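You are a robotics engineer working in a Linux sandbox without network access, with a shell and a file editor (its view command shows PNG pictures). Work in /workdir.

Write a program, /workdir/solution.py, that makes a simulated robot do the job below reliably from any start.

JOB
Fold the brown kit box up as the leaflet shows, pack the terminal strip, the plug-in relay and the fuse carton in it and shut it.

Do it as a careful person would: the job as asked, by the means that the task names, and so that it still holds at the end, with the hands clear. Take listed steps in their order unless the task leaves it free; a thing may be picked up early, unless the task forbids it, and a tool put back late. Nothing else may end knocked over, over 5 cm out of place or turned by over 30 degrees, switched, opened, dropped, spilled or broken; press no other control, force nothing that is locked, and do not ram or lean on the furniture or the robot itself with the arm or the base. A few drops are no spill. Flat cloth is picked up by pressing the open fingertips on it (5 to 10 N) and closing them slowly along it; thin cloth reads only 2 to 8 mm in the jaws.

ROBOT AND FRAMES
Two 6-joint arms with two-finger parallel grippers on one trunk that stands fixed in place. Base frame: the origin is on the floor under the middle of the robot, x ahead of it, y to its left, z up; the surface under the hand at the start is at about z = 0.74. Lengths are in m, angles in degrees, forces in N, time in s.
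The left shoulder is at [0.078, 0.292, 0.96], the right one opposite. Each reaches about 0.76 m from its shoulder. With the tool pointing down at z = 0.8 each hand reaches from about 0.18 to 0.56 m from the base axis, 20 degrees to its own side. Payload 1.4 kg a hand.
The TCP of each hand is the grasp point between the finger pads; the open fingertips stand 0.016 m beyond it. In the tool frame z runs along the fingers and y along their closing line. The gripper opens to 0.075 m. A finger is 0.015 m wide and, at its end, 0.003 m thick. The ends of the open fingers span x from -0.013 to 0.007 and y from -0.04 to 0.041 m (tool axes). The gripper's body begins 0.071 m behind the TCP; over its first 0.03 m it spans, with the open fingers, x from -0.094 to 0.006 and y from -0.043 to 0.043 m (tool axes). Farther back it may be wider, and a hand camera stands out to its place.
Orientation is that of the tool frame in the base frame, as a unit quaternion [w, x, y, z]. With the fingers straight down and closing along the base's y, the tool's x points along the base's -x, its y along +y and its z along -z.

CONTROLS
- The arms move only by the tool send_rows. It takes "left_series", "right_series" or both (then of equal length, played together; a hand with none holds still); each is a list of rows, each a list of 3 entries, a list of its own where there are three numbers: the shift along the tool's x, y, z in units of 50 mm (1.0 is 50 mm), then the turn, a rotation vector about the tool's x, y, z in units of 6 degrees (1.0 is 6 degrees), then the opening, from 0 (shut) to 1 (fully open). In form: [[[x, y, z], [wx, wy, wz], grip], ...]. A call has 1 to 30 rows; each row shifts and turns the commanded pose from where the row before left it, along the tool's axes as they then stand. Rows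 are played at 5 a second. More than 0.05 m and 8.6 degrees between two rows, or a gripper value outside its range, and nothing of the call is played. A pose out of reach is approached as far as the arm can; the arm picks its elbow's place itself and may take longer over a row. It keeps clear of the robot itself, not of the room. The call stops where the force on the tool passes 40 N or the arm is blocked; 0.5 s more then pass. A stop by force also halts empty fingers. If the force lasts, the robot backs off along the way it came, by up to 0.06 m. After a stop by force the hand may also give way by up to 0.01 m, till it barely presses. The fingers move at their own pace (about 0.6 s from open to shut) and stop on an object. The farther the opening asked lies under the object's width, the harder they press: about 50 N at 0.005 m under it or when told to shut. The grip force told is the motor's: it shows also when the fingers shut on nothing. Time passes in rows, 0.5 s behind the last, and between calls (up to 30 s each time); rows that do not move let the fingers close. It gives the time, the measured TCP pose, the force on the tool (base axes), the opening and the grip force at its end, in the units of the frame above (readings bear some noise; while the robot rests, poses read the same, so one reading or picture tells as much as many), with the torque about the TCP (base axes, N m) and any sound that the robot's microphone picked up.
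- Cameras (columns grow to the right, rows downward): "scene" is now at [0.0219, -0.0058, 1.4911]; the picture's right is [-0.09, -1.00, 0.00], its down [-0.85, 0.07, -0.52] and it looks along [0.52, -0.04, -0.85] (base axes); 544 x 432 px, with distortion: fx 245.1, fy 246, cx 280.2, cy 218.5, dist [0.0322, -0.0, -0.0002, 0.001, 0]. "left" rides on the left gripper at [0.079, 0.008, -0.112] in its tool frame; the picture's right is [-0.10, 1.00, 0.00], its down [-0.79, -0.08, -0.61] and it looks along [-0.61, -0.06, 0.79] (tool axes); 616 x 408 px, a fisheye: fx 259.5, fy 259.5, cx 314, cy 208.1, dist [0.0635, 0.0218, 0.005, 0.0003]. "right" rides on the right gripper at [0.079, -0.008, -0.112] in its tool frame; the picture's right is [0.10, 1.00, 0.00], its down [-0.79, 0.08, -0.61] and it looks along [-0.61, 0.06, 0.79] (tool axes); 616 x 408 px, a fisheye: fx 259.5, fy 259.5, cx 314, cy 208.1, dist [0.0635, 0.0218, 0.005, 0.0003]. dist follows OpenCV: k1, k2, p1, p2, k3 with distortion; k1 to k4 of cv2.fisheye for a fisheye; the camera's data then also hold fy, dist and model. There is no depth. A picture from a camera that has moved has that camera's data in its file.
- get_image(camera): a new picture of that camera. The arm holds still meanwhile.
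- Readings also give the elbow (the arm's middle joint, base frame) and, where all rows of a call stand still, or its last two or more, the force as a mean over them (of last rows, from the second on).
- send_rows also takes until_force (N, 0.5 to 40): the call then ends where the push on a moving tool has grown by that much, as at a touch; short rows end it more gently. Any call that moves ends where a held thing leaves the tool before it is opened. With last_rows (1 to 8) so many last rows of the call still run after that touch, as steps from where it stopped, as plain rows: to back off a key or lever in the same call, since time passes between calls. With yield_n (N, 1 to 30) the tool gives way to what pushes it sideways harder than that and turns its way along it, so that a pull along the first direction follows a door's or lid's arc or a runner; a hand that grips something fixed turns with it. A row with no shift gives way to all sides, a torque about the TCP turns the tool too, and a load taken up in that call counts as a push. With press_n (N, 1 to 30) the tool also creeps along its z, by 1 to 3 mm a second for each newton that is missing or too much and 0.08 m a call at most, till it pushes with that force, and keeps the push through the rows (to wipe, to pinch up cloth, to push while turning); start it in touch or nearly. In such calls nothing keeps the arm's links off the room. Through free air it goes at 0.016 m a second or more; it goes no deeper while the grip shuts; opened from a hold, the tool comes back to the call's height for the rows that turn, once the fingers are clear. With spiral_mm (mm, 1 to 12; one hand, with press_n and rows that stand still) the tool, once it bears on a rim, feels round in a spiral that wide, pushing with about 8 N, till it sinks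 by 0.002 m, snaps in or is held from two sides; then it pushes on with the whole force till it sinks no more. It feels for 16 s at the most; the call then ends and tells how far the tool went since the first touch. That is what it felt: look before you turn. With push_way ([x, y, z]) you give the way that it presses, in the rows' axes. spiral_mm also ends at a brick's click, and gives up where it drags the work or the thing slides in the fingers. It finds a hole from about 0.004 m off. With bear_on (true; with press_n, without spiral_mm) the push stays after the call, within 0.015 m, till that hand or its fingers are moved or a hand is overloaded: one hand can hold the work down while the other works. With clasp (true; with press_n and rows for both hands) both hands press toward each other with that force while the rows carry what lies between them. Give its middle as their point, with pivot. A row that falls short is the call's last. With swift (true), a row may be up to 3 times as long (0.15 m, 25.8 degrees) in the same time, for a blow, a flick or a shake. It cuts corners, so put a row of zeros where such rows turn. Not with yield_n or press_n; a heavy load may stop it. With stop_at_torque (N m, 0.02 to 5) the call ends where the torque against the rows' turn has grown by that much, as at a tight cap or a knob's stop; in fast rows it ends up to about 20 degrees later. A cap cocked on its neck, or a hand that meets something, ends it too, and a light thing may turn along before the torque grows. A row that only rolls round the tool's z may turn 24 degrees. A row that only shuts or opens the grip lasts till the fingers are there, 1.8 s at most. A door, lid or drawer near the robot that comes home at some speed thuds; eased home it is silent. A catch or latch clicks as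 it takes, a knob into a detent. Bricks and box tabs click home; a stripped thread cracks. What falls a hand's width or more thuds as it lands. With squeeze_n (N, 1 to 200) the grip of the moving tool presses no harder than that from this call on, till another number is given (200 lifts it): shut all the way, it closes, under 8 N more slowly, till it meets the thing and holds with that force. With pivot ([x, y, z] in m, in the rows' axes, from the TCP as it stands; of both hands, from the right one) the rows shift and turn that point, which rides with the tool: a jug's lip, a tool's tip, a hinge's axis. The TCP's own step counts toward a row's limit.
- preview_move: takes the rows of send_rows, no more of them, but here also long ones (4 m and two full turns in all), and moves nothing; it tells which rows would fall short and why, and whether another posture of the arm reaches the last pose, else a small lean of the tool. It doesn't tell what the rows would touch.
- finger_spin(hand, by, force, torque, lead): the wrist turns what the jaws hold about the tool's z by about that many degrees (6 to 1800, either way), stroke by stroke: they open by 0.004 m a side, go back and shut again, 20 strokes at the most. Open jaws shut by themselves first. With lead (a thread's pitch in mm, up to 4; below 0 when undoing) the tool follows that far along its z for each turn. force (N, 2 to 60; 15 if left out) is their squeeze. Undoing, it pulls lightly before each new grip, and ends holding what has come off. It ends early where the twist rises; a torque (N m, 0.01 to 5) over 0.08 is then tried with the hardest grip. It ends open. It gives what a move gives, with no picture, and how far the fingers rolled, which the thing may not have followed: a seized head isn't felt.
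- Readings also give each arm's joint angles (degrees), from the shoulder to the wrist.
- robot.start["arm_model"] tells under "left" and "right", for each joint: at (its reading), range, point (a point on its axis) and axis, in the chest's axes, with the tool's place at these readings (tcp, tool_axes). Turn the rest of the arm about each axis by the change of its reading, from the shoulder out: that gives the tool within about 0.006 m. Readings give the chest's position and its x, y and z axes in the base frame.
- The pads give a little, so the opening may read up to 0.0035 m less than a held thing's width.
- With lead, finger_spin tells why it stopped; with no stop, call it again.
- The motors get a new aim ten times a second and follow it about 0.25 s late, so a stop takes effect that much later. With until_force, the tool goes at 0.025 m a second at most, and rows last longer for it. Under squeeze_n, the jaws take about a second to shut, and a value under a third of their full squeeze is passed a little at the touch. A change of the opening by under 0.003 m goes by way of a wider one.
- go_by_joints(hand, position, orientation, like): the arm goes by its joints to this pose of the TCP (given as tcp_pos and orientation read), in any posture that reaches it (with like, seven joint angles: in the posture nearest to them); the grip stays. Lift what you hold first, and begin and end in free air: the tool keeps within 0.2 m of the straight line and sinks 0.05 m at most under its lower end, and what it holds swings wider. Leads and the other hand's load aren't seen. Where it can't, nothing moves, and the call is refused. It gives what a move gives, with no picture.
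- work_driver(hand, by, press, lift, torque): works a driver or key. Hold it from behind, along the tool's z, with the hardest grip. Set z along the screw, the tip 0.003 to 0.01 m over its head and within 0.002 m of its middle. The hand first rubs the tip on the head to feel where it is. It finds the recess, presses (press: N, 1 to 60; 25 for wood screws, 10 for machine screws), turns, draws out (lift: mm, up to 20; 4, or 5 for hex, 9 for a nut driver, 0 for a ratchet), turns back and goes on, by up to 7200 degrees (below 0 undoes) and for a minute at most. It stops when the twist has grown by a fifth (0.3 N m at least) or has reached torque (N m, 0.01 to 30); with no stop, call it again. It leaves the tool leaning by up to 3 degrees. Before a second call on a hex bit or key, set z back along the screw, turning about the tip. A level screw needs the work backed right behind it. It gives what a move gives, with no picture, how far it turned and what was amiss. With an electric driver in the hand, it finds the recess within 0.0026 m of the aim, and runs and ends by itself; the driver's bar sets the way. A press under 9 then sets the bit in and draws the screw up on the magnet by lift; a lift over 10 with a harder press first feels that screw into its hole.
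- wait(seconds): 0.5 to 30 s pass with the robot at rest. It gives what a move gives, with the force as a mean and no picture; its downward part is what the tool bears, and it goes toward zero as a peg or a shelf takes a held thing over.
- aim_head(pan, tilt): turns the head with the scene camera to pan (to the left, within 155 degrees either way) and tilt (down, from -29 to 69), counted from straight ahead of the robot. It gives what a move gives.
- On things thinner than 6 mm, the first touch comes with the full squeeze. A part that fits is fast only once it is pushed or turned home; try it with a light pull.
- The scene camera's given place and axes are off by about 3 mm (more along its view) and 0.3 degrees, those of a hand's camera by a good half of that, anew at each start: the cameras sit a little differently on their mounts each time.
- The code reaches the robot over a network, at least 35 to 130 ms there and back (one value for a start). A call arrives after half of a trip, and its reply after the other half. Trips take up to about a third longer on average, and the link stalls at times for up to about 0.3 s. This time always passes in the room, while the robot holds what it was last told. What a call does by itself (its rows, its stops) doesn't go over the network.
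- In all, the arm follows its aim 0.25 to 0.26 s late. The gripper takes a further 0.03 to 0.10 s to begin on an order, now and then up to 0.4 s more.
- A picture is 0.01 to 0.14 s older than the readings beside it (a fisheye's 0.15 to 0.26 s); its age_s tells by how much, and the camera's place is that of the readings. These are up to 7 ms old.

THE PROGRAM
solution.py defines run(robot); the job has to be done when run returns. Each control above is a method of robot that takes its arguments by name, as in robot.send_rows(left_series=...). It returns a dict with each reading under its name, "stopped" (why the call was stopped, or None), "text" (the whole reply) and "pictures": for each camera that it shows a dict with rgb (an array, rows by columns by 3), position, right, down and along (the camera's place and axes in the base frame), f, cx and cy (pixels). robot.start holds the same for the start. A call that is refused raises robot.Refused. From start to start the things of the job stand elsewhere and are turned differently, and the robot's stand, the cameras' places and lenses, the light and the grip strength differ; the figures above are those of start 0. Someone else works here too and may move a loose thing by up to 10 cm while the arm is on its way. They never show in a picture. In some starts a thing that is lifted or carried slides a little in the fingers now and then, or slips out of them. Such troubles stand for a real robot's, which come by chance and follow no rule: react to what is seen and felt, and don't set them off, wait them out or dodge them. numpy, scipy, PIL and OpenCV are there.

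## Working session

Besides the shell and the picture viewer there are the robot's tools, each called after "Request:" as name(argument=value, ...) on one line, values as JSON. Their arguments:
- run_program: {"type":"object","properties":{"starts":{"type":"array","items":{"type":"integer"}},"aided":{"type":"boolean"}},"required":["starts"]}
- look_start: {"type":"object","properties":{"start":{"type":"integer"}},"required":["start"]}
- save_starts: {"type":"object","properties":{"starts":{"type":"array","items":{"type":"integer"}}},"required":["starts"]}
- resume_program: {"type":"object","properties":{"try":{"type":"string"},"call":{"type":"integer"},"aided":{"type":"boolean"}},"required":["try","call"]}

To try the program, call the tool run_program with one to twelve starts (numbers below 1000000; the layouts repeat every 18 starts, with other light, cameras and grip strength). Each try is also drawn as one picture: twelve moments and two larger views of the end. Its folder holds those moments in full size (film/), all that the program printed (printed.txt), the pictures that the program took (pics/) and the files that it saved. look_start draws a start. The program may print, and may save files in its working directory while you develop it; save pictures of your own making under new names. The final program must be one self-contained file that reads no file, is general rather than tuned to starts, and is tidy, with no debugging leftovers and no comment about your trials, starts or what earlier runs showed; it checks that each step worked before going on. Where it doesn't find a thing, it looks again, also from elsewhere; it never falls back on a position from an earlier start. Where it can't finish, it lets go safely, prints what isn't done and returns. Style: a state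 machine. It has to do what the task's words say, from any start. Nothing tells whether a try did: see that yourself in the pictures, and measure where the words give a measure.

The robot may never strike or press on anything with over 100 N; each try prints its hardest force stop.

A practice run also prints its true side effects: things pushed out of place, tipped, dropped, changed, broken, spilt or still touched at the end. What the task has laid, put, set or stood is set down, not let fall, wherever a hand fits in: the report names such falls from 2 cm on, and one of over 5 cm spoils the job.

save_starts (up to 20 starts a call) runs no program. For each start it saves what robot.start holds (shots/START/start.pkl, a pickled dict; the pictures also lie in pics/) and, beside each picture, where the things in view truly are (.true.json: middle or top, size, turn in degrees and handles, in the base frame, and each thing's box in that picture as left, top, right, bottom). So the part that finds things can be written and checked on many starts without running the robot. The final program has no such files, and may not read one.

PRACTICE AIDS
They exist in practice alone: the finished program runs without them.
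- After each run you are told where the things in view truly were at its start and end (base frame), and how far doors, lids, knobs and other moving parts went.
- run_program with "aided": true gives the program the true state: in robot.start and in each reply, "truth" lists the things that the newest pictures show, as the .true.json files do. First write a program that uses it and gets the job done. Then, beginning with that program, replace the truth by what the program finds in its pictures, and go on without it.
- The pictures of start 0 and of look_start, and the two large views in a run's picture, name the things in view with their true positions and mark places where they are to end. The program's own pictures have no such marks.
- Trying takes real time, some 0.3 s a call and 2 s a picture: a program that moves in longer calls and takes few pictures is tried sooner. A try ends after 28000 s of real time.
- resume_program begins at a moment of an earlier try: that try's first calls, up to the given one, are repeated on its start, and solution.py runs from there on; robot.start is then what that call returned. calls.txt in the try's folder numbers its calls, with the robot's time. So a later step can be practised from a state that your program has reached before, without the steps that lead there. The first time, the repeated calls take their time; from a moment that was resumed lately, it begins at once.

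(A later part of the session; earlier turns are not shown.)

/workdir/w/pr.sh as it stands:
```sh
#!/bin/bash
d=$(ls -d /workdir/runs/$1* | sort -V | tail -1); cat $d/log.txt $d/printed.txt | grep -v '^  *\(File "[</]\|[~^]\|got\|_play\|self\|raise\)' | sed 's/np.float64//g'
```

Request:
resume_program(try="025_start1", call=34, aided=true)

```text
start 1: the program ran to its end; ended at 168 s after 82 calls; force stops 0; side effects: none; picture: runs/033_start1/film.png
truly, at the start (base frame, m): brown kit box middle [0.376, 0.073, 0.741], turned -179.0 degrees; terminal strip middle [0.473, 0.29, 0.75], turned 171.0 degrees; brown kit box inside top [0.376, 0.071, 0.743], turned -179.0 degrees; plug-in relay middle [0.428, 0.355, 0.75], turned -50.0 degrees; fuse carton middle [0.4, -0.413, 0.75], turned -79.0 degrees; brown kit box right back ear middle [0.263, -0.035, 0.741], turned to 0.0 degrees (shut 90.0, open 0.0); brown kit box right lid wing middle [0.275, -0.139, 0.741], turned to 0.0 degrees (shut 90.0, open 0.0); brown kit box back wall middle [0.378, -0.033, 0.741], turned to -0.0 degrees (shut 90.0, open 0.0); brown kit box lid middle [0.38, -0.134, 0.741], turned to 0.0 degrees (shut 90.0, open 0.0); brown kit box right side middle [0.26, 0.07, 0.741], turned to 0.0 degrees (shut 90.0, open 0.0); brown kit box lid flap middle [0.382, -0.23, 0.741], turned to 0.0 degrees (shut 90.0, open 0.0); brown kit box left lid wing middle [0.486, -0.134, 0.741], turned to 0.0 degrees (shut 90.0, open 0.0); brown kit box left back ear middle [0.493, -0.03, 0.741], turned to 0.0 degrees (shut 90.0, open 0.0); brown kit box right front ear middle [0.258, 0.178, 0.741], turned to -0.0 degrees (shut 90.0, open 0.0); brown kit box left side middle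 [0.491, 0.075, 0.741], turned to 0.0 degrees (shut 90.0, open 0.0); brown kit box front wall middle [0.373, 0.178, 0.741], turned to -0.0 degrees (shut 90.0, open 0.0)
truly, at the end (base frame, m): brown kit box middle [0.421, 0.055, 0.741], turned 170.0 degrees; terminal strip middle [0.473, 0.29, 0.75], turned 171.0 degrees; brown kit box inside top [0.421, 0.054, 0.743], turned 170.0 degrees; plug-in relay middle [0.428, 0.355, 0.75], turned -50.0 degrees; fuse carton middle [0.4, -0.413, 0.75], turned -79.0 degrees; brown kit box inner wall middle [0.448, 0.213, 0.742], turned to -0.0 degrees (shut 90.0, open 0.0); brown kit box wall top middle [0.444, 0.186, 0.742], turned to 0.2 degrees (shut 90.0, open 0.0); brown kit box back wall middle [0.403, -0.049, 0.742], turned to 0.1 degrees (shut 90.0, open 0.0); brown kit box lid middle [0.386, -0.148, 0.742], turned to -0.1 degrees (shut 90.0, open 0.0); brown kit box front wall middle [0.439, 0.159, 0.742], turned to 0.0 degrees (shut 90.0, open 0.0); brown kit box left back ear middle [0.513, -0.067, 0.754], turned to 0.0 degrees (shut 90.0, open 0.0); brown kit box left front ear middle [0.549, 0.142, 0.754], turned to 0.0 degrees (shut 90.0, open 0.0); brown kit box left lid wing middle [0.489, -0.169, 0.742], turned to 0.1 degrees (shut 90.0, open 0.0); brown kit box right back ear middle [0.29, -0.029, 0.748], turned to 0.1 degrees (shut 90.0, open 0.0); brown kit box right lid wing middle [0.281, -0.133, 0.742], turned to 0.2 degrees (shut 90.0, open 0.0); brown kit box right front ear middle [0.326, 0.181, 0.748], turned to 0.0 degrees (shut 90.0, open 0.0)
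truly, parts that move: brown kit box right back ear turns from 90 (shut) to 0 (open) degrees: 0 at the start, 0 to 0.1 on the way, 0.1 at the end; brown kit box right lid wing turns from 90 (shut) to 0 (open) degrees: 0 at the start, 0 to 0.2 on the way, 0.2 at the end; brown kit box back wall turns from 90 (shut) to 0 (open) degrees: -0 at the start, -0 to 0.3 on the way, 0.1 at the end; brown kit box lid turns from 90 (shut) to 0 (open) degrees: 0 at the start, -0.2 to 0 on the way, -0.1 at the end; brown kit box right side turns from 90 (shut) to 0 (open) degrees: 0 at the start, 0 to 36.1 on the way, 15.2 at the end; brown kit box lid flap turns from 90 (shut) to 0 (open) degrees: 0 at the start, 0 to 0.1 on the way, 0.1 at the end; brown kit box left lid wing turns from 90 (shut) to 0 (open) degrees: 0 at the start, 0 to 0.1 on the way, 0.1 at the end; brown kit box left back ear turns from 90 (shut) to 0 (open) degrees: 0 at the start, 0 to 0 on the way, 0 at the end
```

```bash
cd /workdir; w/pr.sh | cut -c1-150
```

```text
((1.0), 125) [396.8  53.8 178.8]
#41 down left tip [-68.4 -49.4   3.8] off [ 0.  -4.4 -0.3] gap 74.2 q [ 25  65  55  58  77 -65]
#42 squeezed left tip [-71.8 -49.4   2. ] off [-3.4 -4.4 -2. ] gap 63.8 q [ 25  62  61  53  77 -65]
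#43 leant left tip [-69.8 -46.1   1.5] off [-1.4 -1.1 -3.3] gap 45.9 q [ 30  41 103   9  89 -62]
#44  left truth ([0.397, 0.053, 0.741], 179.0, 0) {'s-': 8.8}
#46  left truth ([0.395, 0.052, 0.741], 179.0, 0) {'s-': 8.8}
== checkpoint prised-1 at call 48
#50 pin right tip [58.1 47.1  6.3] off [3.1 2.1 0.4] gap 0.0 q [ 49  31 127  -9  81 -42]
#57 F [5.3 0.8 2.1] left tip [-133.   -43.    13.4] off [1.4 2.  0.1] gap 75.0 q [ 25  59  63  55  74 -64]
#58  left truth ([0.396, 0.054, 0.741], 179.0, 0) {'s-': 19.8}
#59 F [6.  1.2 3.6] left tip [-126.1  -48.1   20.9] off [-1.7 -3.1 -5.3] gap 65.5 q [ 25  58  64  55  76 -63]
#60  left truth ([0.393, 0.056, 0.741], -180.0, 0) {'s-': 29.0}
#61 F [5.9 2.1 2.9] left tip [-117.2  -51.5   27.9] off [-7.8 -6.5 -3.4] gap 51.0 q [ 25  56  66  55  77 -63]
#62  left truth ([0.391, 0.057, 0.741], -178.0, 0) {'s-': 40.1}
#63 F [5.8 2.2 1.2] left tip [-110.1  -50.6   35.5] off [-18.7  -5.6   3.2] gap 36.4 q [ 25  53  69  52  77 -63]
#64  left truth ([0.391, 0.057, 0.741], -178.0, 0) {'s-': 52.1}
#65 F [ 7.   2.7 -3.8] left tip [-104.9  -49.5   36.6] off [-34.5  -4.5  12.3] gap 33.0 q [ 26  50  76  46  78 -62]
#66  left truth ([0.39, 0.057, 0.741], -178.0, 0) {'s-': 57.3}
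#68  left truth ([0.39, 0.056, 0.741], -178.0, 0) {'s-': 57.8}
#71  left truth ([0.39, 0.056, 0.741], -178.0, 0) {'s-': 32.1}
== checkpoint side-1 at call 75
((1.0), 137) [ 389.    56.4 -177.5]
#82 down left tip [ 74.7 -48.6   4.5] off [ 6.3 -3.6  0.4] gap 74.2 q [ 45  23 134  11  82 -41]
#83 squeezed left tip [ 76.9 -49.6   1.9] off [ 8.5 -4.6 -2.1] gap 65.8 q [ 44  24 132  13  81 -41]
#84 leant left tip [ 74.4 -50.    2.6] off [ 6.  -5.  -2.2] gap 61.9 q [ 35  39 106  46  66 -51]
#85  left truth ([0.39, 0.057, 0.741], -178.0, 0) {'s+': 34.0}
#87  left truth ([0.391, 0.057, 0.742], -178.0, 0) {'s+': 11.9}
== checkpoint prised1 at call 89
#91 pin right tip [-52.7  47.3   5.9] off [2.3 2.3 0.6] gap 0.0 q [ 34  52  82  29  65 -54]
#98 F [-4.   1.   4.5] left tip [132.3 -44.2  14.6] off [-2.1  0.8  0.9] gap 75.0 q [ 49  16 139   4  92 -40]
#99  left truth ([0.391, 0.057, 0.741], -179.0, 0) {'s+': 22.2, 's-': 32.0}
#100 F [-3.2  0.8  7. ] left tip [123.8 -48.1  24.4] off [-0.6 -3.1 -2.3] gap 67.5 q [ 48  15 138   7  92 -41]
#101  left truth ([0.394, 0.058, 0.742], -180.0, 0) {'s+': 32.5, 's-': 32.0}
#102 F [-4.4  1.9  2.7] left tip [114.1 -52.   28.5] off [ 4.7 -7.  -3.5] gap 52.1 q [ 50  14 140   5  96 -40]
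#103  left truth ([0.401, 0.058, 0.742], 178.0, 0) {'s+': 36.1, 's-': 31.9}
#104 F [-7.9  2.3 -4.8] left tip [104.5 -56.6  26.1] off [ 13.1 -11.6  -7. ] gap 40.3 q [ 51  14 142   1  99 -41]
#105  left truth ([0.409, 0.057, 0.741], 175.0, 0) {'s+': 33.4, 's-': 31.9}
#106 F [-7.1  2.8 -3.5] left tip [ 96.  -66.8   9.7] off [ 25.6 -21.8 -15.4] gap 31.6 q [ 48  19 140   0  98 -43]
#107  left truth ([0.42, 0.056, 0.741], 170.0, 0) {'s+': 14.9, 's-': 31.9}
#109  left truth ([0.421, 0.056, 0.741], 170.0, 0) {'s+': 15.2, 's-': 31.9}
#112  left truth ([0.421, 0.055, 0.741], 170.0, 0) {'s+': 15.2, 's-': 31.9}
== checkpoint side1 at call 116
```

```bash
cd /workdir; ls; ls src ex w; wc -l src/*.py; cat mk.sh
```

```text
ex
mk.sh
pics
runs
shots
solution.py
src
start0
w
ex:
cur.py
e1.py
e10.py
e11.py
e11b.py
e2.py
e3.py
e4.py
e5.py
e6.py
e7.py
e8.py
e9.py
lib1.py

src:
bench.py
camera.py
dev.py
geom.py
kin.py
model.py
rig.py
track0.py
world.py

w:
ba.py
cal1.py
cal_004.pkl
cal_exp.py
cam.py
chk.py
fing.py
hand.py
id1.py
kin1.py
leaf.png
lib0.py
m.png
mont.py
p1.py
p2.py
p3.py
poses.json
pr.sh
t1.py
t2.py
t3.py
tools.py
top.py
zoom.py
   66 src/bench.py
   47 src/camera.py
  164 src/dev.py
   79 src/geom.py
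   63 src/kin.py
  105 src/model.py
  125 src/rig.py
   84 src/track0.py
  117 src/world.py
  850 total
#!/bin/bash
# ./mk.sh ex/x.py [RUN CHECKPOINT]
cd /workdir; cat src/geom.py src/kin.py src/model.py src/camera.py src/track0.py src/world.py src/rig.py src/bench.py src/dev.py $1 > solution.py
if [ -n "$2" ]; then python3 - "$2" "$3" <<'P'
import sys,glob,pickle,base64,zlib,os
d=sorted(glob.glob('runs/'+sys.argv[1]+'*'))[-1];c=pickle.load(open(d+'/checks.pkl','rb'))[sys.argv[2]]
open('solution.py','a').write('\nRESUME=%r\nRESUME_AT=%r\n'%(base64.b64encode(zlib.compress(pickle.dumps(c))).decode(),sys.argv[2]))
print('resume',os.path.basename(d),'call',c['n'])
P
fi
python3 -c "import ast;ast.parse(open('solution.py').read())"
```

```bash
cd /workdir; cat src/rig.py src/bench.py
```

```text
# ---------------------------------------------------------------- moving the arms

STIFFNESS = np.radians([80, 80, 80, 10, 10, 10])  # N m a degree, for each joint
NO_LOAD = np.zeros(6)
MOST_GIVE = 76.0  # a command that leads the tool by much more counts as a blocked arm


class Hindered(Exception):
    """An arm could not follow its path."""


def load_at(force, tip=(0, 0, FINGER_REACH)):
    """A force (N, base axes) that the hand exerts at a point of the tool."""
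    return np.r_[force, tip]


class Arm:
    """What has been asked of one arm."""

    def __init__(self, pose):
        self.command, self.aim, self.gap, self.load = pose, pose, FULL_GAP, NO_LOAD
        self.jaws, self.way = FULL_GAP, np.zeros(6)
        self.drag = np.array([0.35, 0.65, 0.5, 0.5, 0.45, 0.42]) * [[1], [1]]
        self.trim = np.zeros(6)


class Rig:
    """The robot, driven in true poses of the base frame, with the joints' give and friction allowed for."""

    def __init__(self, robot):
        self.robot, self.reply = robot, robot.start
        self.world = World(robot.start)
        self.arms = {hand: Arm(read_pose(robot.start, hand)) for hand in HANDS}

    def tool(self, hand):
        return self.world.tool(hand, self.reply)

    def gap(self, hand):
        return 1000 * self.reply[hand + "_finger_gap"]

    def joints(self, hand):
        return self.world.chains[hand].solve(read_pose(self.reply, hand))[0]

    def joints_for(self, hand, pose):
        """The joint readings at which the tool truly has this pose."""
        return self.world.chains[hand].solve(pose)[0] - self.world.x[OFFSET[hand]] - self.world.x[PLAY[hand]]

    def by_joints(self, hand, pose):
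        arm, reading = self.arms[hand], self.world.chains[hand].links(self.joints_for(hand, pose))[2]
        x, y, z, w = Rotation.from_matrix(reading[:3, :3]).as_quat()
        self.reply = self.robot.go_by_joints(hand=hand, position=(reading[:3, 3] / 1000).tolist(), orientation=[w, x, y, z])
        arm.command, arm.aim, arm.load = reading, pose, NO_LOAD

    def rows(self, hand, path):
        """The rows that take a hand along a list of (pose, gap, load)."""
        arm, chain = self.arms[hand], self.world.chains[hand]
        rows, last = [], self.joints(hand)
        for pose, gap, load in path:
            q = self.joints_for(hand, pose)
            moves = abs(q - last) > 0.08
            arm.way, last = np.where(moves, np.sign(q - last), arm.way), np.where(moves, q, last)
            points, axes, tool = chain.links(q)
            torque = np.cross(axes, apply(tool, load[3:]) - points) @ load[:3] / 1000
            give = torque / STIFFNESS
            give /= max(1, np.linalg.norm(chain.links(q + give)[2][:3, 3] - tool[:3, 3]) / MOST_GIVE)
            goal = chain.links(q + give + np.where(arm.way > 0, arm.drag[0], -arm.drag[1]) + arm.trim)[2]
            arm.jaws = gap if abs(gap - arm.jaws) > 3.2 or gap in (0, FULL_GAP) else arm.jaws
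            step = inverse(arm.command) @ goal
            count = int(1 + max(np.linalg.norm(step[:3, 3]) / 49, np.linalg.norm(rotvec(step[:3, :3])) / 8.5))
            for i in range(count):
                part = inverse(blend(arm.command, goal, i / count)) @ blend(arm.command, goal, (i + 1) / count)
                rows.append([(part[:3, 3] / 50).tolist(), (rotvec(part[:3, :3]) / 6).tolist(), float(arm.jaws / FULL_GAP)])
            arm.command = goal
        arm.aim, arm.gap, arm.load = path[-1]
        return rows

    def play(self, paths, rest=0, **options):
        series = {hand + "_series": self.rows(hand, path) for hand, path in paths.items()}
        count = max(map(len, series.values())) + rest
        for rows in series.values():
            rows += [[[0, 0, 0], [0, 0, 0], rows[-1][2]]] * (count - len(rows))
        for i in range(0, count, 30):
            self.reply = self.robot.send_rows(**{key: rows[i:i + 30] for key, rows in series.items()}, **options)
            if self.reply["stopped"] or "out of reach" in self.reply["text"]:
                raise Hindered(self.reply["stopped"] or "a pose is out of reach")

    def line(self, hand, poses, gap=None, load=None, pace=25.0):
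        """A path from the hand's present aim through poses, at `pace` mm a row; the load changes evenly on the way."""
        arm = self.arms[hand]
        gap, load = arm.gap if gap is None else gap, arm.load if load is None else load
        path, last = [], arm.aim
        for pose in poses:
            far = np.linalg.norm(pose[:3, 3] - last[:3, 3]) / pace
            turned = np.linalg.norm(rotvec(last[:3, :3].T @ pose[:3, :3])) / min(7.0, 1.5 + pace / 3)
            count = int(np.ceil(max(far, turned, np.linalg.norm(load[:3] - arm.load[:3]) / 6 / len(poses), 0.5)))
            path += [blend(last, pose, (i + 1) / count) for i in range(count)]
            last = pose
        before = arm.load if arm.load[:3].any() else np.r_[0, 0, 0, load[3:]]
        after = load if load[:3].any() else np.r_[0, 0, 0, before[3:]]
        return [(pose, gap, before + (after - before) * (i + 1) / len(path)) for i, pose in enumerate(path)]

    def move(self, hand, *poses, gap=None, load=None, pace=25.0, rest=0, **options):
        self.play({hand: self.line(hand, poses or [self.arms[hand].aim], gap, load, pace)}, rest, **options)

    def miss(self, hand):
        """How far the fingertips are from their aim."""
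        return apply(self.arms[hand].aim, FINGER_REACH * Z) - apply(self.tool(hand), FINGER_REACH * Z)

    def settle(self, hand, within=1.2, tries=4):
        """In free air, work off what friction leaves between the tool and its aim, and learn that friction."""
        arm = self.arms[hand]
        for _ in range(tries):
            short = (self.joints_for(hand, arm.aim) - self.joints(hand)) * arm.way
            if np.linalg.norm(self.miss(hand)) < within:
                break
            arm.drag = np.clip(arm.drag + 0.5 * short * [arm.way > 0, arm.way < 0], 0.1, 1.6)
            self.move(hand, rest=1)

    def look(self, camera, **options):
        if camera != "scene":
            self.reply = self.robot.wait(seconds=0.5)
        picture = Picture(self.robot.get_image(camera=camera)["pictures"][camera])
        return self.world.track(camera, picture, self.reply, **options)


# ---------------------------------------------------------------- poses and paths at the box

TIP_HALF = np.array([5.0, 3.0])
A, V = np.eye(2)


class Bench:
    """Hand paths in work coordinates: a toward the robot, v toward the lid, z up, from the middle of the box's floor."""

    def __init__(self, rig):
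        self.rig, self.world = rig, rig.world
        self.near = 1 if self.world.box()[0, 0] < 0 else -1
        self.fore, self.aft = HANDS[::self.near]
        self.own = {self.fore: -V, self.aft: V}
        self.mirror = np.array([self.near, 1, 1])

    def key(self, tip, lean, camera, gap=0.0, finger=(0, 0), force=(0, 0, 0)):
        """A pose, gap and load. The hand leans by angles toward a and v and has its camera on the given side.
        `tip` is the lowest point of the fingertips' middle, or of the finger on the given side."""
        z = -unit(self.mirror * [*np.tan(np.radians(lean)), 1])
        y = unit(np.cross(z, self.mirror * [*camera, 0]))
        R = np.c_[np.cross(y, z), y, z]
        point = np.array([0, np.sign(y @ (self.mirror * [*finger, 0])) * gap / 2, FINGER_REACH])
        place = self.mirror * tip + Z * (abs(R[2, :2]) @ TIP_HALF) - R @ point
        box = self.world.box()
        return box @ frame(R, place), gap, load_at(box[:3, :3] @ (self.mirror * force), point)

    def path(self, hand, keys, pace):
        arm = self.rig.arms[hand]
        last, path = (arm.aim, arm.gap, arm.load), []
        for pose, gap, load in keys:
            far = np.linalg.norm(apply(pose, load[3:]) - apply(last[0], load[3:])) / pace
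            turned = np.linalg.norm(rotvec(last[0][:3, :3].T @ pose[:3, :3])) / min(7.0, 2 + pace / 2)
            count = int(np.ceil(max(far, turned, np.linalg.norm(load[:3] - last[2][:3]) / 6, 0.5)))
            for s in np.arange(1, count + 1) / count:
                path.append((blend(last[0], pose, s), last[1] + s * (gap - last[1]), last[2] + s * (load - last[2])))
            last = (pose, gap, load)
        return path

    def go(self, hand, *keys, pace=30.0, **options):
        self.rig.play({hand: self.path(hand, keys, pace)}, **options)

    def go_both(self, keys, pace=30.0, **options):
        self.rig.play({hand: self.path(hand, keys[hand], pace) for hand in keys}, **options)


class Hinge:
    """Keys for a hand whose jaws lie across a crease: x runs from the crease inward, and a positive lean is inward."""

    def __init__(self, bench, origin, inward, camera, tilt, slant=0.0):
        self.bench, self.origin, self.inward, self.camera, self.tilt, self.slant = bench, np.array(origin), inward, camera, tilt, slant

    def key(self, side, x, z, lean, gap, push=0.0, lift=0.0):
        force = push * (self.inward - self.slant * self.camera)
        return self.bench.key((*(self.origin + x * self.inward), z), lean * self.inward + self.tilt * self.camera,
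                              self.camera, gap, side * self.inward, (*force, lift))

    def outer(self, *place):
        return self.key(-1, *place)

    def inner(self, *place):
        return self.key(1, *place)


def with_gap(key, gap):
    return key[0], gap, key[2]
```

```bash
cd /workdir; cat src/model.py src/dev.py ex/lib1.py ex/e11b.py
```

```text
# ---------------------------------------------------------------- the blank

# Box frame: origin under the middle of the floor panel, u across, v toward the lid, z up.
CARD = 2.8
SIDE_U, WALL_V, EAR_V, WING_U = 91.4, 81.5, 78.2, 87.0
TOP_V, INNER_V, LID_V, FLAP_V = 129.6, 136.3, 129.7, 282.7
SIDE_EDGE, WING_EDGE, INNER_EDGE, FLAP_EDGE = 139.5, 127.1, 182.5, 321.6


def mirrored(half):
    return half + [(-u, v) for u, v in half[::-1]]


def blank_panels():
    """name: (parent, hinge point, hinge axis, outline) in the flat blank."""
    panels = {
        "floor": (None, None, None, mirrored([(SIDE_U, -WALL_V), (SIDE_U, -EAR_V), (SIDE_U, EAR_V), (SIDE_U, WALL_V)])),
        "front": ("floor", (0, -WALL_V), -X, mirrored([(92.8, -TOP_V), (92.8, -86), (SIDE_U, -WALL_V)])),
        "top": ("front", (0, -TOP_V), -X, mirrored([(88.7, -INNER_V), (88.7, -TOP_V)])),
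        "inner": ("top", (0, -INNER_V), -X, mirrored([(33.5, -INNER_EDGE), (35.5, -185.4), (67.5, -185.4), (69.5, -INNER_EDGE),
                                                      (85.8, -INNER_EDGE), (88.7, -INNER_V)])),
        "back": ("floor", (0, WALL_V), X, mirrored([(SIDE_U, WALL_V), (SIDE_U, LID_V)])),
        "lid": ("back", (0, LID_V), X, mirrored([(WING_U, LID_V), (WING_U, 135), (WING_U, 276), (WING_U, FLAP_V)])),
        "flap": ("lid", (0, FLAP_V), X, mirrored([(82.3, FLAP_V), (70.8, FLAP_EDGE)])),
    }
    for s in (1, -1):
        parts = {
            "side": ("floor", (SIDE_U, 0), -s * Y, [(SIDE_U, -EAR_V), (SIDE_EDGE, -EAR_V), (SIDE_EDGE, EAR_V), (SIDE_U, EAR_V)]),
            "front ear": (("side", s), (0, -EAR_V), -X, [(94.8, -138.2), (127.4, -138.2), (137.7, -118.2), (137.7, -EAR_V), (94.8, -EAR_V)]),
            "back ear": (("side", s), (0, EAR_V), X, [(94.8, EAR_V), (137.7, EAR_V), (137.7, 113.2), (127.4, 133.2), (94.8, 133.2)]),
            "wing": ("lid", (WING_U, 0), -s * Y, [(WING_U, 135), (95, 137.3), (104.3, 143.3), (115.5, 157.3), (WING_EDGE, 179),
                                                  (WING_EDGE, 260), (WING_U, 276)]),
        }
        for name, (parent, (u, v), axis, outline) in parts.items():
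            panels[name, s] = (parent, (s * u, v), axis, [(s * a, b) for a, b in outline[::s]])
    return panels


PANELS = blank_panels()
CREASES = [name for name in PANELS if name != "floor"]
SLOTS = [[(s * u, v) for u, v in [(33, -77.4), (33, -72.8), (69, -72.8), (69, -77.4)][::s]] for s in (1, -1)]


def carries(crease, name):
    return name is not None and (name == crease or carries(crease, PANELS[name][0]))


CARRIES = {crease: np.array([carries(crease, name) for name in PANELS]) for crease in CREASES}


def panel_frames(angles):
    """For each panel, the map from the flat blank to the box frame."""
    frames = {"floor": np.eye(4)}
    for name in CREASES:
        parent, (u, v), axis, _ = PANELS[name]
        frames[name] = frames[parent] @ about(np.array([u, v, CARD / 2]), axis, angles.get(name, 0.0))
    return frames


def edge_samples(spacing=5.0):
    """Points along all panel edges: panel index, place in the flat blank, direction along the edge."""
    index, places, tangents = [], [], []
    for i, name in enumerate(PANELS):
        for outline in [PANELS[name][3]] + (SLOTS if name == "floor" else []):
            for a, b in zip(np.array(outline, float), np.roll(outline, -1, 0)):
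                length = np.linalg.norm(b - a)
                count = int(round((length - 3) / spacing)) if length > 7 else 0
                for k in range(count):
                    index.append(i)
                    places.append([*(a + unit(b - a) * (1.5 + (length - 3) * (k + 0.5) / count)), 0])
                    tangents.append([*unit(b - a), 0])
    return np.array(index), np.array(places), np.array(tangents)


EDGE_PANEL, EDGE_PLACE, EDGE_ALONG = edge_samples()


def inside(outline, points):
    """Which of the points lie within a polygon."""
    a = np.array(outline, float)
    b = np.roll(a, -1, 0)
    x, y = points[:, :1], points[:, 1:2]
    spans = (a[:, 1] > y) != (b[:, 1] > y)
    cross = a[:, 0] + (y - a[:, 1]) * (b[:, 0] - a[:, 0]) / (b[:, 1] - a[:, 1] + 1e-12)
    return (spans & (x < cross)).sum(1) % 2 == 1


def cast(frames, eye, points):
    """For rays from the eye through points: the first panel hit (-1: none), how far (1: at the point), on which face."""
    hit, depth, face = np.full(len(points), -1), np.full(len(points), np.inf), np.zeros(len(points))
    for i, name in enumerate(PANELS):
        back = inverse(frames[name])
        e, d = apply(back, eye), (points - eye) @ back[:3, :3].T
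        for height in (0.0, CARD):
            t = (height - e[2]) / np.where(abs(d[:, 2]) < 1e-9, 1e-9, d[:, 2])
            k = np.flatnonzero((t > 0) & (t < depth))
            at = e + t[k, None] * d[k]
            on = inside(PANELS[name][3], at)
            if name == "floor":
                on &= ~(inside(SLOTS[0], at) | inside(SLOTS[1], at))
            k = k[on]
            hit[k], depth[k], face[k] = i, t[k], np.sign(e[2] - CARD / 2)
    return hit, depth, face


# ---- development helpers (not part of the final program)
import pickle, time
np.set_printoptions(suppress=True, linewidth=200, precision=1)
DOWN = np.diag([-1., 1, -1])
TN = {"front": "front wall", "top": "wall top", "inner": "inner wall", "back": "back wall", "lid": "lid", "flap": "lid flap"}
for s_, w_ in ((1, "right"), (-1, "left")):
    TN.update({("side", s_): w_ + " side", ("front ear", s_): w_ + " front ear", ("back ear", s_): w_ + " back ear", ("wing", s_): w_ + " lid wing"})
SH = {n: (n if isinstance(n, str) else ''.join(w[0] for w in n[0].split()) + ('+' if n[1] > 0 else '-')) for n in TN}


class Spy:
    def __init__(self, robot):
        self.r, self.start, self.Refused, self.n, self.truth, self.log = robot, robot.start, robot.Refused, 0, robot.start.get("truth"), []

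    def __getattr__(self, name):
        def call(**k):
            out = getattr(self.r, name)(**k)
            self.n += 1
            if out.get("truth"): self.truth = out["truth"]
            if out.get("stopped"): print("   !! call", self.n, "stopped", out["stopped"])
            for key in out:
                if "out of reach" in key or "sound" in key or "heard" in key: print("   !! call", self.n, key, out[key])
            return out
        return call


def true_state(rig):
    T = {t["name"]: t for t in rig.robot.truth or []}
    return T.get("brown kit box"), {n: T["brown kit box " + m]["now"] for n, m in TN.items() if "brown kit box " + m in T}


def tell(rig, label=""):
    b, a = true_state(rig)
    print(f"#{rig.robot.n} {label} truth", b and (b["centre"], b["yaw"], b["tilt"]), {SH[n]: v for n, v in a.items() if abs(v) > 0.6})


def show(rig, hand, label=""):
    T = inverse(rig.world.box()) @ rig.tool(hand)
    print(f"#{rig.robot.n} {label} {hand} tcp(box)", T[:3, 3], "miss", rig.world.box()[:3, :3].T @ rig.miss(hand), "F", rig.world.box()[:3, :3].T @ rig.reply[hand + "_force"],
          "gap", round(rig.reply[hand + "_finger_gap"] * 1000, 1), "q", np.round(np.array(rig.reply[hand + "_joint angles"])[JOINTS]).astype(int))


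def snap(rig, cam, label=""):
    rig.robot.get_image(camera=cam); tell(rig, label + " " + cam)


def seed_truth(rig):
    b, a = true_state(rig)
    rig.world.reset(BOX, [b["centre"][0] * 1000, b["centre"][1] * 1000, b["yaw"]], [1, 1, 1])
    for n, v in a.items(): rig.world.expect(n, v)


def tip_pose(B, p, R, tip=(0, 0, FINGER_REACH)):
    return B @ frame(R, np.array(p, float) - R @ np.array(tip, float))


_out = open("log.txt", "w") if "QUIET" not in globals() else None
_print = print
LOG = []


def print(*a, **k):
    _print(*a, **k, file=_out or None); _out and _out.flush()


_play = Rig.play


def _logged(self, paths, *a, **k):
    _play(self, paths, *a, **k)
    for h in paths:
        LOG.append((h, self.arms[h].command.copy(), {k: v for k, v in self.reply.items() if k.startswith(h)}))
    if _out: pickle.dump(LOG, open("moves.pkl", "wb"))


Rig.play = _logged




CHECKS = {}


def checkpoint(rig, name):
    state = {k: v for k, v in rig.__dict__.items() if k not in ("robot", "reply", "world")}
    state["arms"] = {h: a.__dict__ for h, a in rig.arms.items()}
    CHECKS[name] = pickle.loads(pickle.dumps(dict(n=rig.robot.n, rig=state, world={k: v for k, v in rig.world.__dict__.items() if k != "chains"}, truth=rig.robot.truth,
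                                                  start={k: v for k, v in rig.robot.start.items() if k != "pictures"},
                                                  cams={h: {k: (v if k != "rgb" else np.zeros((9, 9, 3), np.uint8)) for k, v in rig.robot.start["pictures"][h].items()} for h in HANDS})))
    pickle.dump(CHECKS, open("checks.pkl", "wb")); print(f"== checkpoint {name} at call {rig.robot.n}")


def begin(robot, cls=None):
    spy = Spy(robot); cls = cls or Rig
    if "RESUME" not in globals(): return cls(spy)
    import base64, zlib
    c = pickle.loads(zlib.decompress(base64.b64decode(RESUME)))
    spy.start = dict(c["start"], pictures=c["cams"]); spy.n = c["n"]; spy.truth = robot.start.get("truth") or c["truth"]
    rig = cls(spy); [rig.arms[h].__dict__.update(a) for h, a in c["rig"].pop("arms").items()]; rig.__dict__.update(c["rig"]); rig.world.__dict__.update(c["world"])
    rig.reply = robot.start if "left_tcp_pos" in robot.start else spy.wait(seconds=0.5)
    return rig
def fold_pose(hinge,inward,along,x,z,lean,tilt=0,tip=0):
    """hinge point, inward dir, along = direction in which the hand leans by tilt (camera side). lean>0: hand leans inward. tip: offset of the reference fingertip toward inward"""
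    zt=-(np.array(inward)*sind(lean)+Z*cosd(lean)); xt=np.array(along,float)
    zt,xt=zt*cosd(tilt)-xt*sind(tilt),xt*cosd(tilt)+zt*sind(tilt)
    R=np.c_[xt,np.cross(zt,xt),zt]; n=np.array(inward)*cosd(lean)-Z*sind(lean)
    return frame(R,np.array(hinge)+x*np.array(inward)+z*Z-n*tip-R@[0,0,16])


def both(rig, goals, pace=25.0, rest=0, **options):
    """goals: {hand: dict(pose, gap, load)}; the hands arrive together"""
    lines = {h: rig.line(h, [g["pose"]], g.get("gap"), g.get("load"), pace) for h, g in goals.items()}
    n = max(map(len, lines.values())); paths = {}
    for h, g in goals.items():
        arm = rig.arms[h]; l0, l1 = arm.load, lines[h][-1][2]
        if not l0[:3].any(): l0 = np.r_[0, 0, 0, l1[3:]]
        paths[h] = [(blend(arm.aim, g["pose"], (i + 1) / n), lines[h][-1][1], l0 + (l1 - l0) * (i + 1) / n) for i in range(n)]
    rig.play(paths, rest, **options)


def truth_fix(rig, h):
    snap(rig, h); b, a = true_state(rig); w = rig.world
    for n, v in a.items(): w.expect(n, v)
    if b: w.reset(BOX, [b["centre"][0] * 1000, b["centre"][1] * 1000, b["yaw"]], [1, 1, 1])
    rig.look(h)


def guarded(fn):
    def run(robot):
        rig = begin(robot, globals().get("RIG"))
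        try: fn(rig, rig.world)
        except Exception:
            import traceback; print(traceback.format_exc()[-900:])
    return run


def drag2(rig, goal, N=6):
    w = rig.world
    def G(B, z, F=np.zeros(3), goal=None):
        out = {}
        for h, v, cs in (("left", -105, -Y), ("right", 206, Y)):
            T = B @ fold_pose((0, v, 0), X, cs, 0, z, 0, 10); T = frame(T[:3, :3] @ turn(Z, 35 * cs[1]), T[:3, 3])
            way = 0 if goal is None else unit(apply(goal, [0, v, 0]) - apply(w.box(), [0, v, 0])) * 0.4 * N
            out[h] = dict(pose=T, gap=0, load=load_at(F + way))
        return out
    B = w.box()
    for h, g in G(B, 70).items(): rig.by_joints(h, g["pose"])
    rig.look("right", reaches=(24, 16, 12, 8, 5, 3, 3)); print(rig.look("left"), w.x[BOX]); B = w.box()
    both(rig, G(B, 12)); both(rig, G(B, 2), pace=4); both(rig, G(B, CARD, -N * Z))
    both(rig, G(blend(B, goal, .1), CARD, -N * Z, goal), pace=8); both(rig, G(goal, CARD, -N * Z, goal), pace=8); both(rig, G(goal, CARD)); both(rig, G(goal, 70))
    w.reset(BOX, [*goal[:2, 3], np.degrees(np.arctan2(goal[1, 0], goal[0, 0]))], [6, 6, 3]); print(rig.look("scene"), w.x[BOX]); tell(rig, "dragged")


def where(b, h, label=""):
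    rig = b.rig; B = rig.world.box(); tip = rig.arms[h].load[3:]
    at = apply(inverse(B) @ rig.tool(h), tip) * b.mirror; aim = apply(inverse(B) @ rig.arms[h].aim, tip) * b.mirror
    print(f"#{rig.robot.n} {label} {h} tip", at, "off", at - aim, "gap", round(rig.gap(h), 1), "q", np.round(rig.joints(h)).astype(int))


def felt(b, h):
    rig = b.rig; arm = rig.arms[h]; ch = rig.world.chains[h]; q = rig.joints(h)
    points, axes, tool = ch.links(q); A = np.cross(axes, apply(tool, arm.load[3:]) - points) / 1000
    t = (ch.solve(arm.command)[0] - q - 0.45 * arm.way * 0) * STIFFNESS; W = 1 / (STIFFNESS * 0.5)
    return rig.world.box()[:3, :3].T @ np.linalg.lstsq(A * W[:, None], t * W, rcond=None)[0] * b.mirror
def pin(b,h,p,lean,N=15,side=(0,0),camera=None):
    K=lambda z,f=(0,0,0): b.key((*p,z),lean,b.own[h] if camera is None else camera,force=f)
    b.go(h,K(80),K(10)); b.go(h,K(2),K(CARD,(*side,-N)),pace=4); where(b,h,'pin')
    return lambda: b.go(h,K(CARD),K(90))
def standby(b,h,v,gap=75,z=110): return b.key((0,v+b.own[h][1]*150,z),15*b.own[h],b.own[h],gap)
def prise(b,h,H,L,lean,top=0,S=14,N=22):
    rig=b.rig; d=71-L
    b.go(h,H.inner(d,top+28,-4,75)); rig.settle(h); print(rig.look(h),b.world.x[BOX])
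    b.go(h,H.inner(d,9,-4,75),pace=8); rig.settle(h)
    b.go(h,H.inner(d,2,-4,75),H.inner(d,CARD,-4.5,75,0,-N),pace=3); where(b,h,'down')
    rig.arms[h].gap=0
    b.go(h,with_gap(H.inner(d,CARD,-3,71,0,-N),0),rest=3,squeeze_n=S); where(b,h,'squeezed'); g=rig.gap(h)
    b.go(h,with_gap(H.inner(d,CARD,lean,g-2,0,-N),0),pace=4); where(b,h,'leant'); g=rig.gap(h); snap(rig,h)
    rig.arms[h].gap=g
    b.go(h,H.inner(d,CARD,lean*.5,75,0,-N),H.inner(d,CARD,0,75),H.inner(d-3,top+40,-4,75),pace=12); truth_fix(rig,h)
def push(b,h,H,L,name,l0,l1,hold):
    rig=b.rig; k=L/48; a0=b.world.angles()[name]; x0=-L*cosd(a0); z0=max(1.5,L*sind(a0)-9)
    b.go(h,H.outer(x0-9,L*sind(a0)+20,l0,75)); b.go(h,H.outer(x0-8,z0,l0,75),pace=8); rig.settle(h)
    plan=[(-46,z0/k+2,75,3,.5),(-43,12,75,5,1),(-33,25,65,5,.5),(-18,30,50,4,0),(0,31,35,3.5,0),(14,28,30,3,-1),(21,23,30,4,-3)]
    ls=[l0,l0,l0,(l0+l1)/2,l1,l1,l1]
    keys=[H.outer(x*k,z*k,ln,g,fx,fz) for (x,z,g,fx,fz),ln in zip(plan,ls)]
    for i,j in ((0,2),(2,3),(3,4),(4,5),(5,7)):
        b.go(h,*keys[i:j],pace=4); where(b,h,f'F {felt(b,h)}'); snap(rig,h)
        if true_state(rig)[1].get(name,0)<12: break
    else: rig.robot.wait(seconds=hold); snap(rig,h)
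    b.go(h,H.outer(5,31*k,l1,35,2),H.outer(-25,33*k,l0,60),pace=8); b.go(h,H.outer(-30,90,l0,60)); truth_fix(rig,h)
@guarded
def run(rig,w):
    b=Bench(rig); h,o=b.fore,b.aft
    b.go(o,standby(b,o,0,0))
    for s in (-1,1):
        name=('side',s*b.near); H=Hinge(b,(s*SIDE_U,-45),-s*A,-V,12,.25)
        for i in range(3):
            prise(b,h,H,48,22)
            if w.angles()[name]>7: break
        checkpoint(rig,f'prised{s}')
        free=pin(b,o,(-s*55,45),(-s*(0 if s>0 else 15),30),N=18,side=(s*1.5,0))
        push(b,h,H,48,name,-15 if s>0 else -4,-25 if s>0 else -5,20); free()
        b.go_both({h:[standby(b,h,0)],o:[standby(b,o,0,0)]}); checkpoint(rig,f'side{s}')
```

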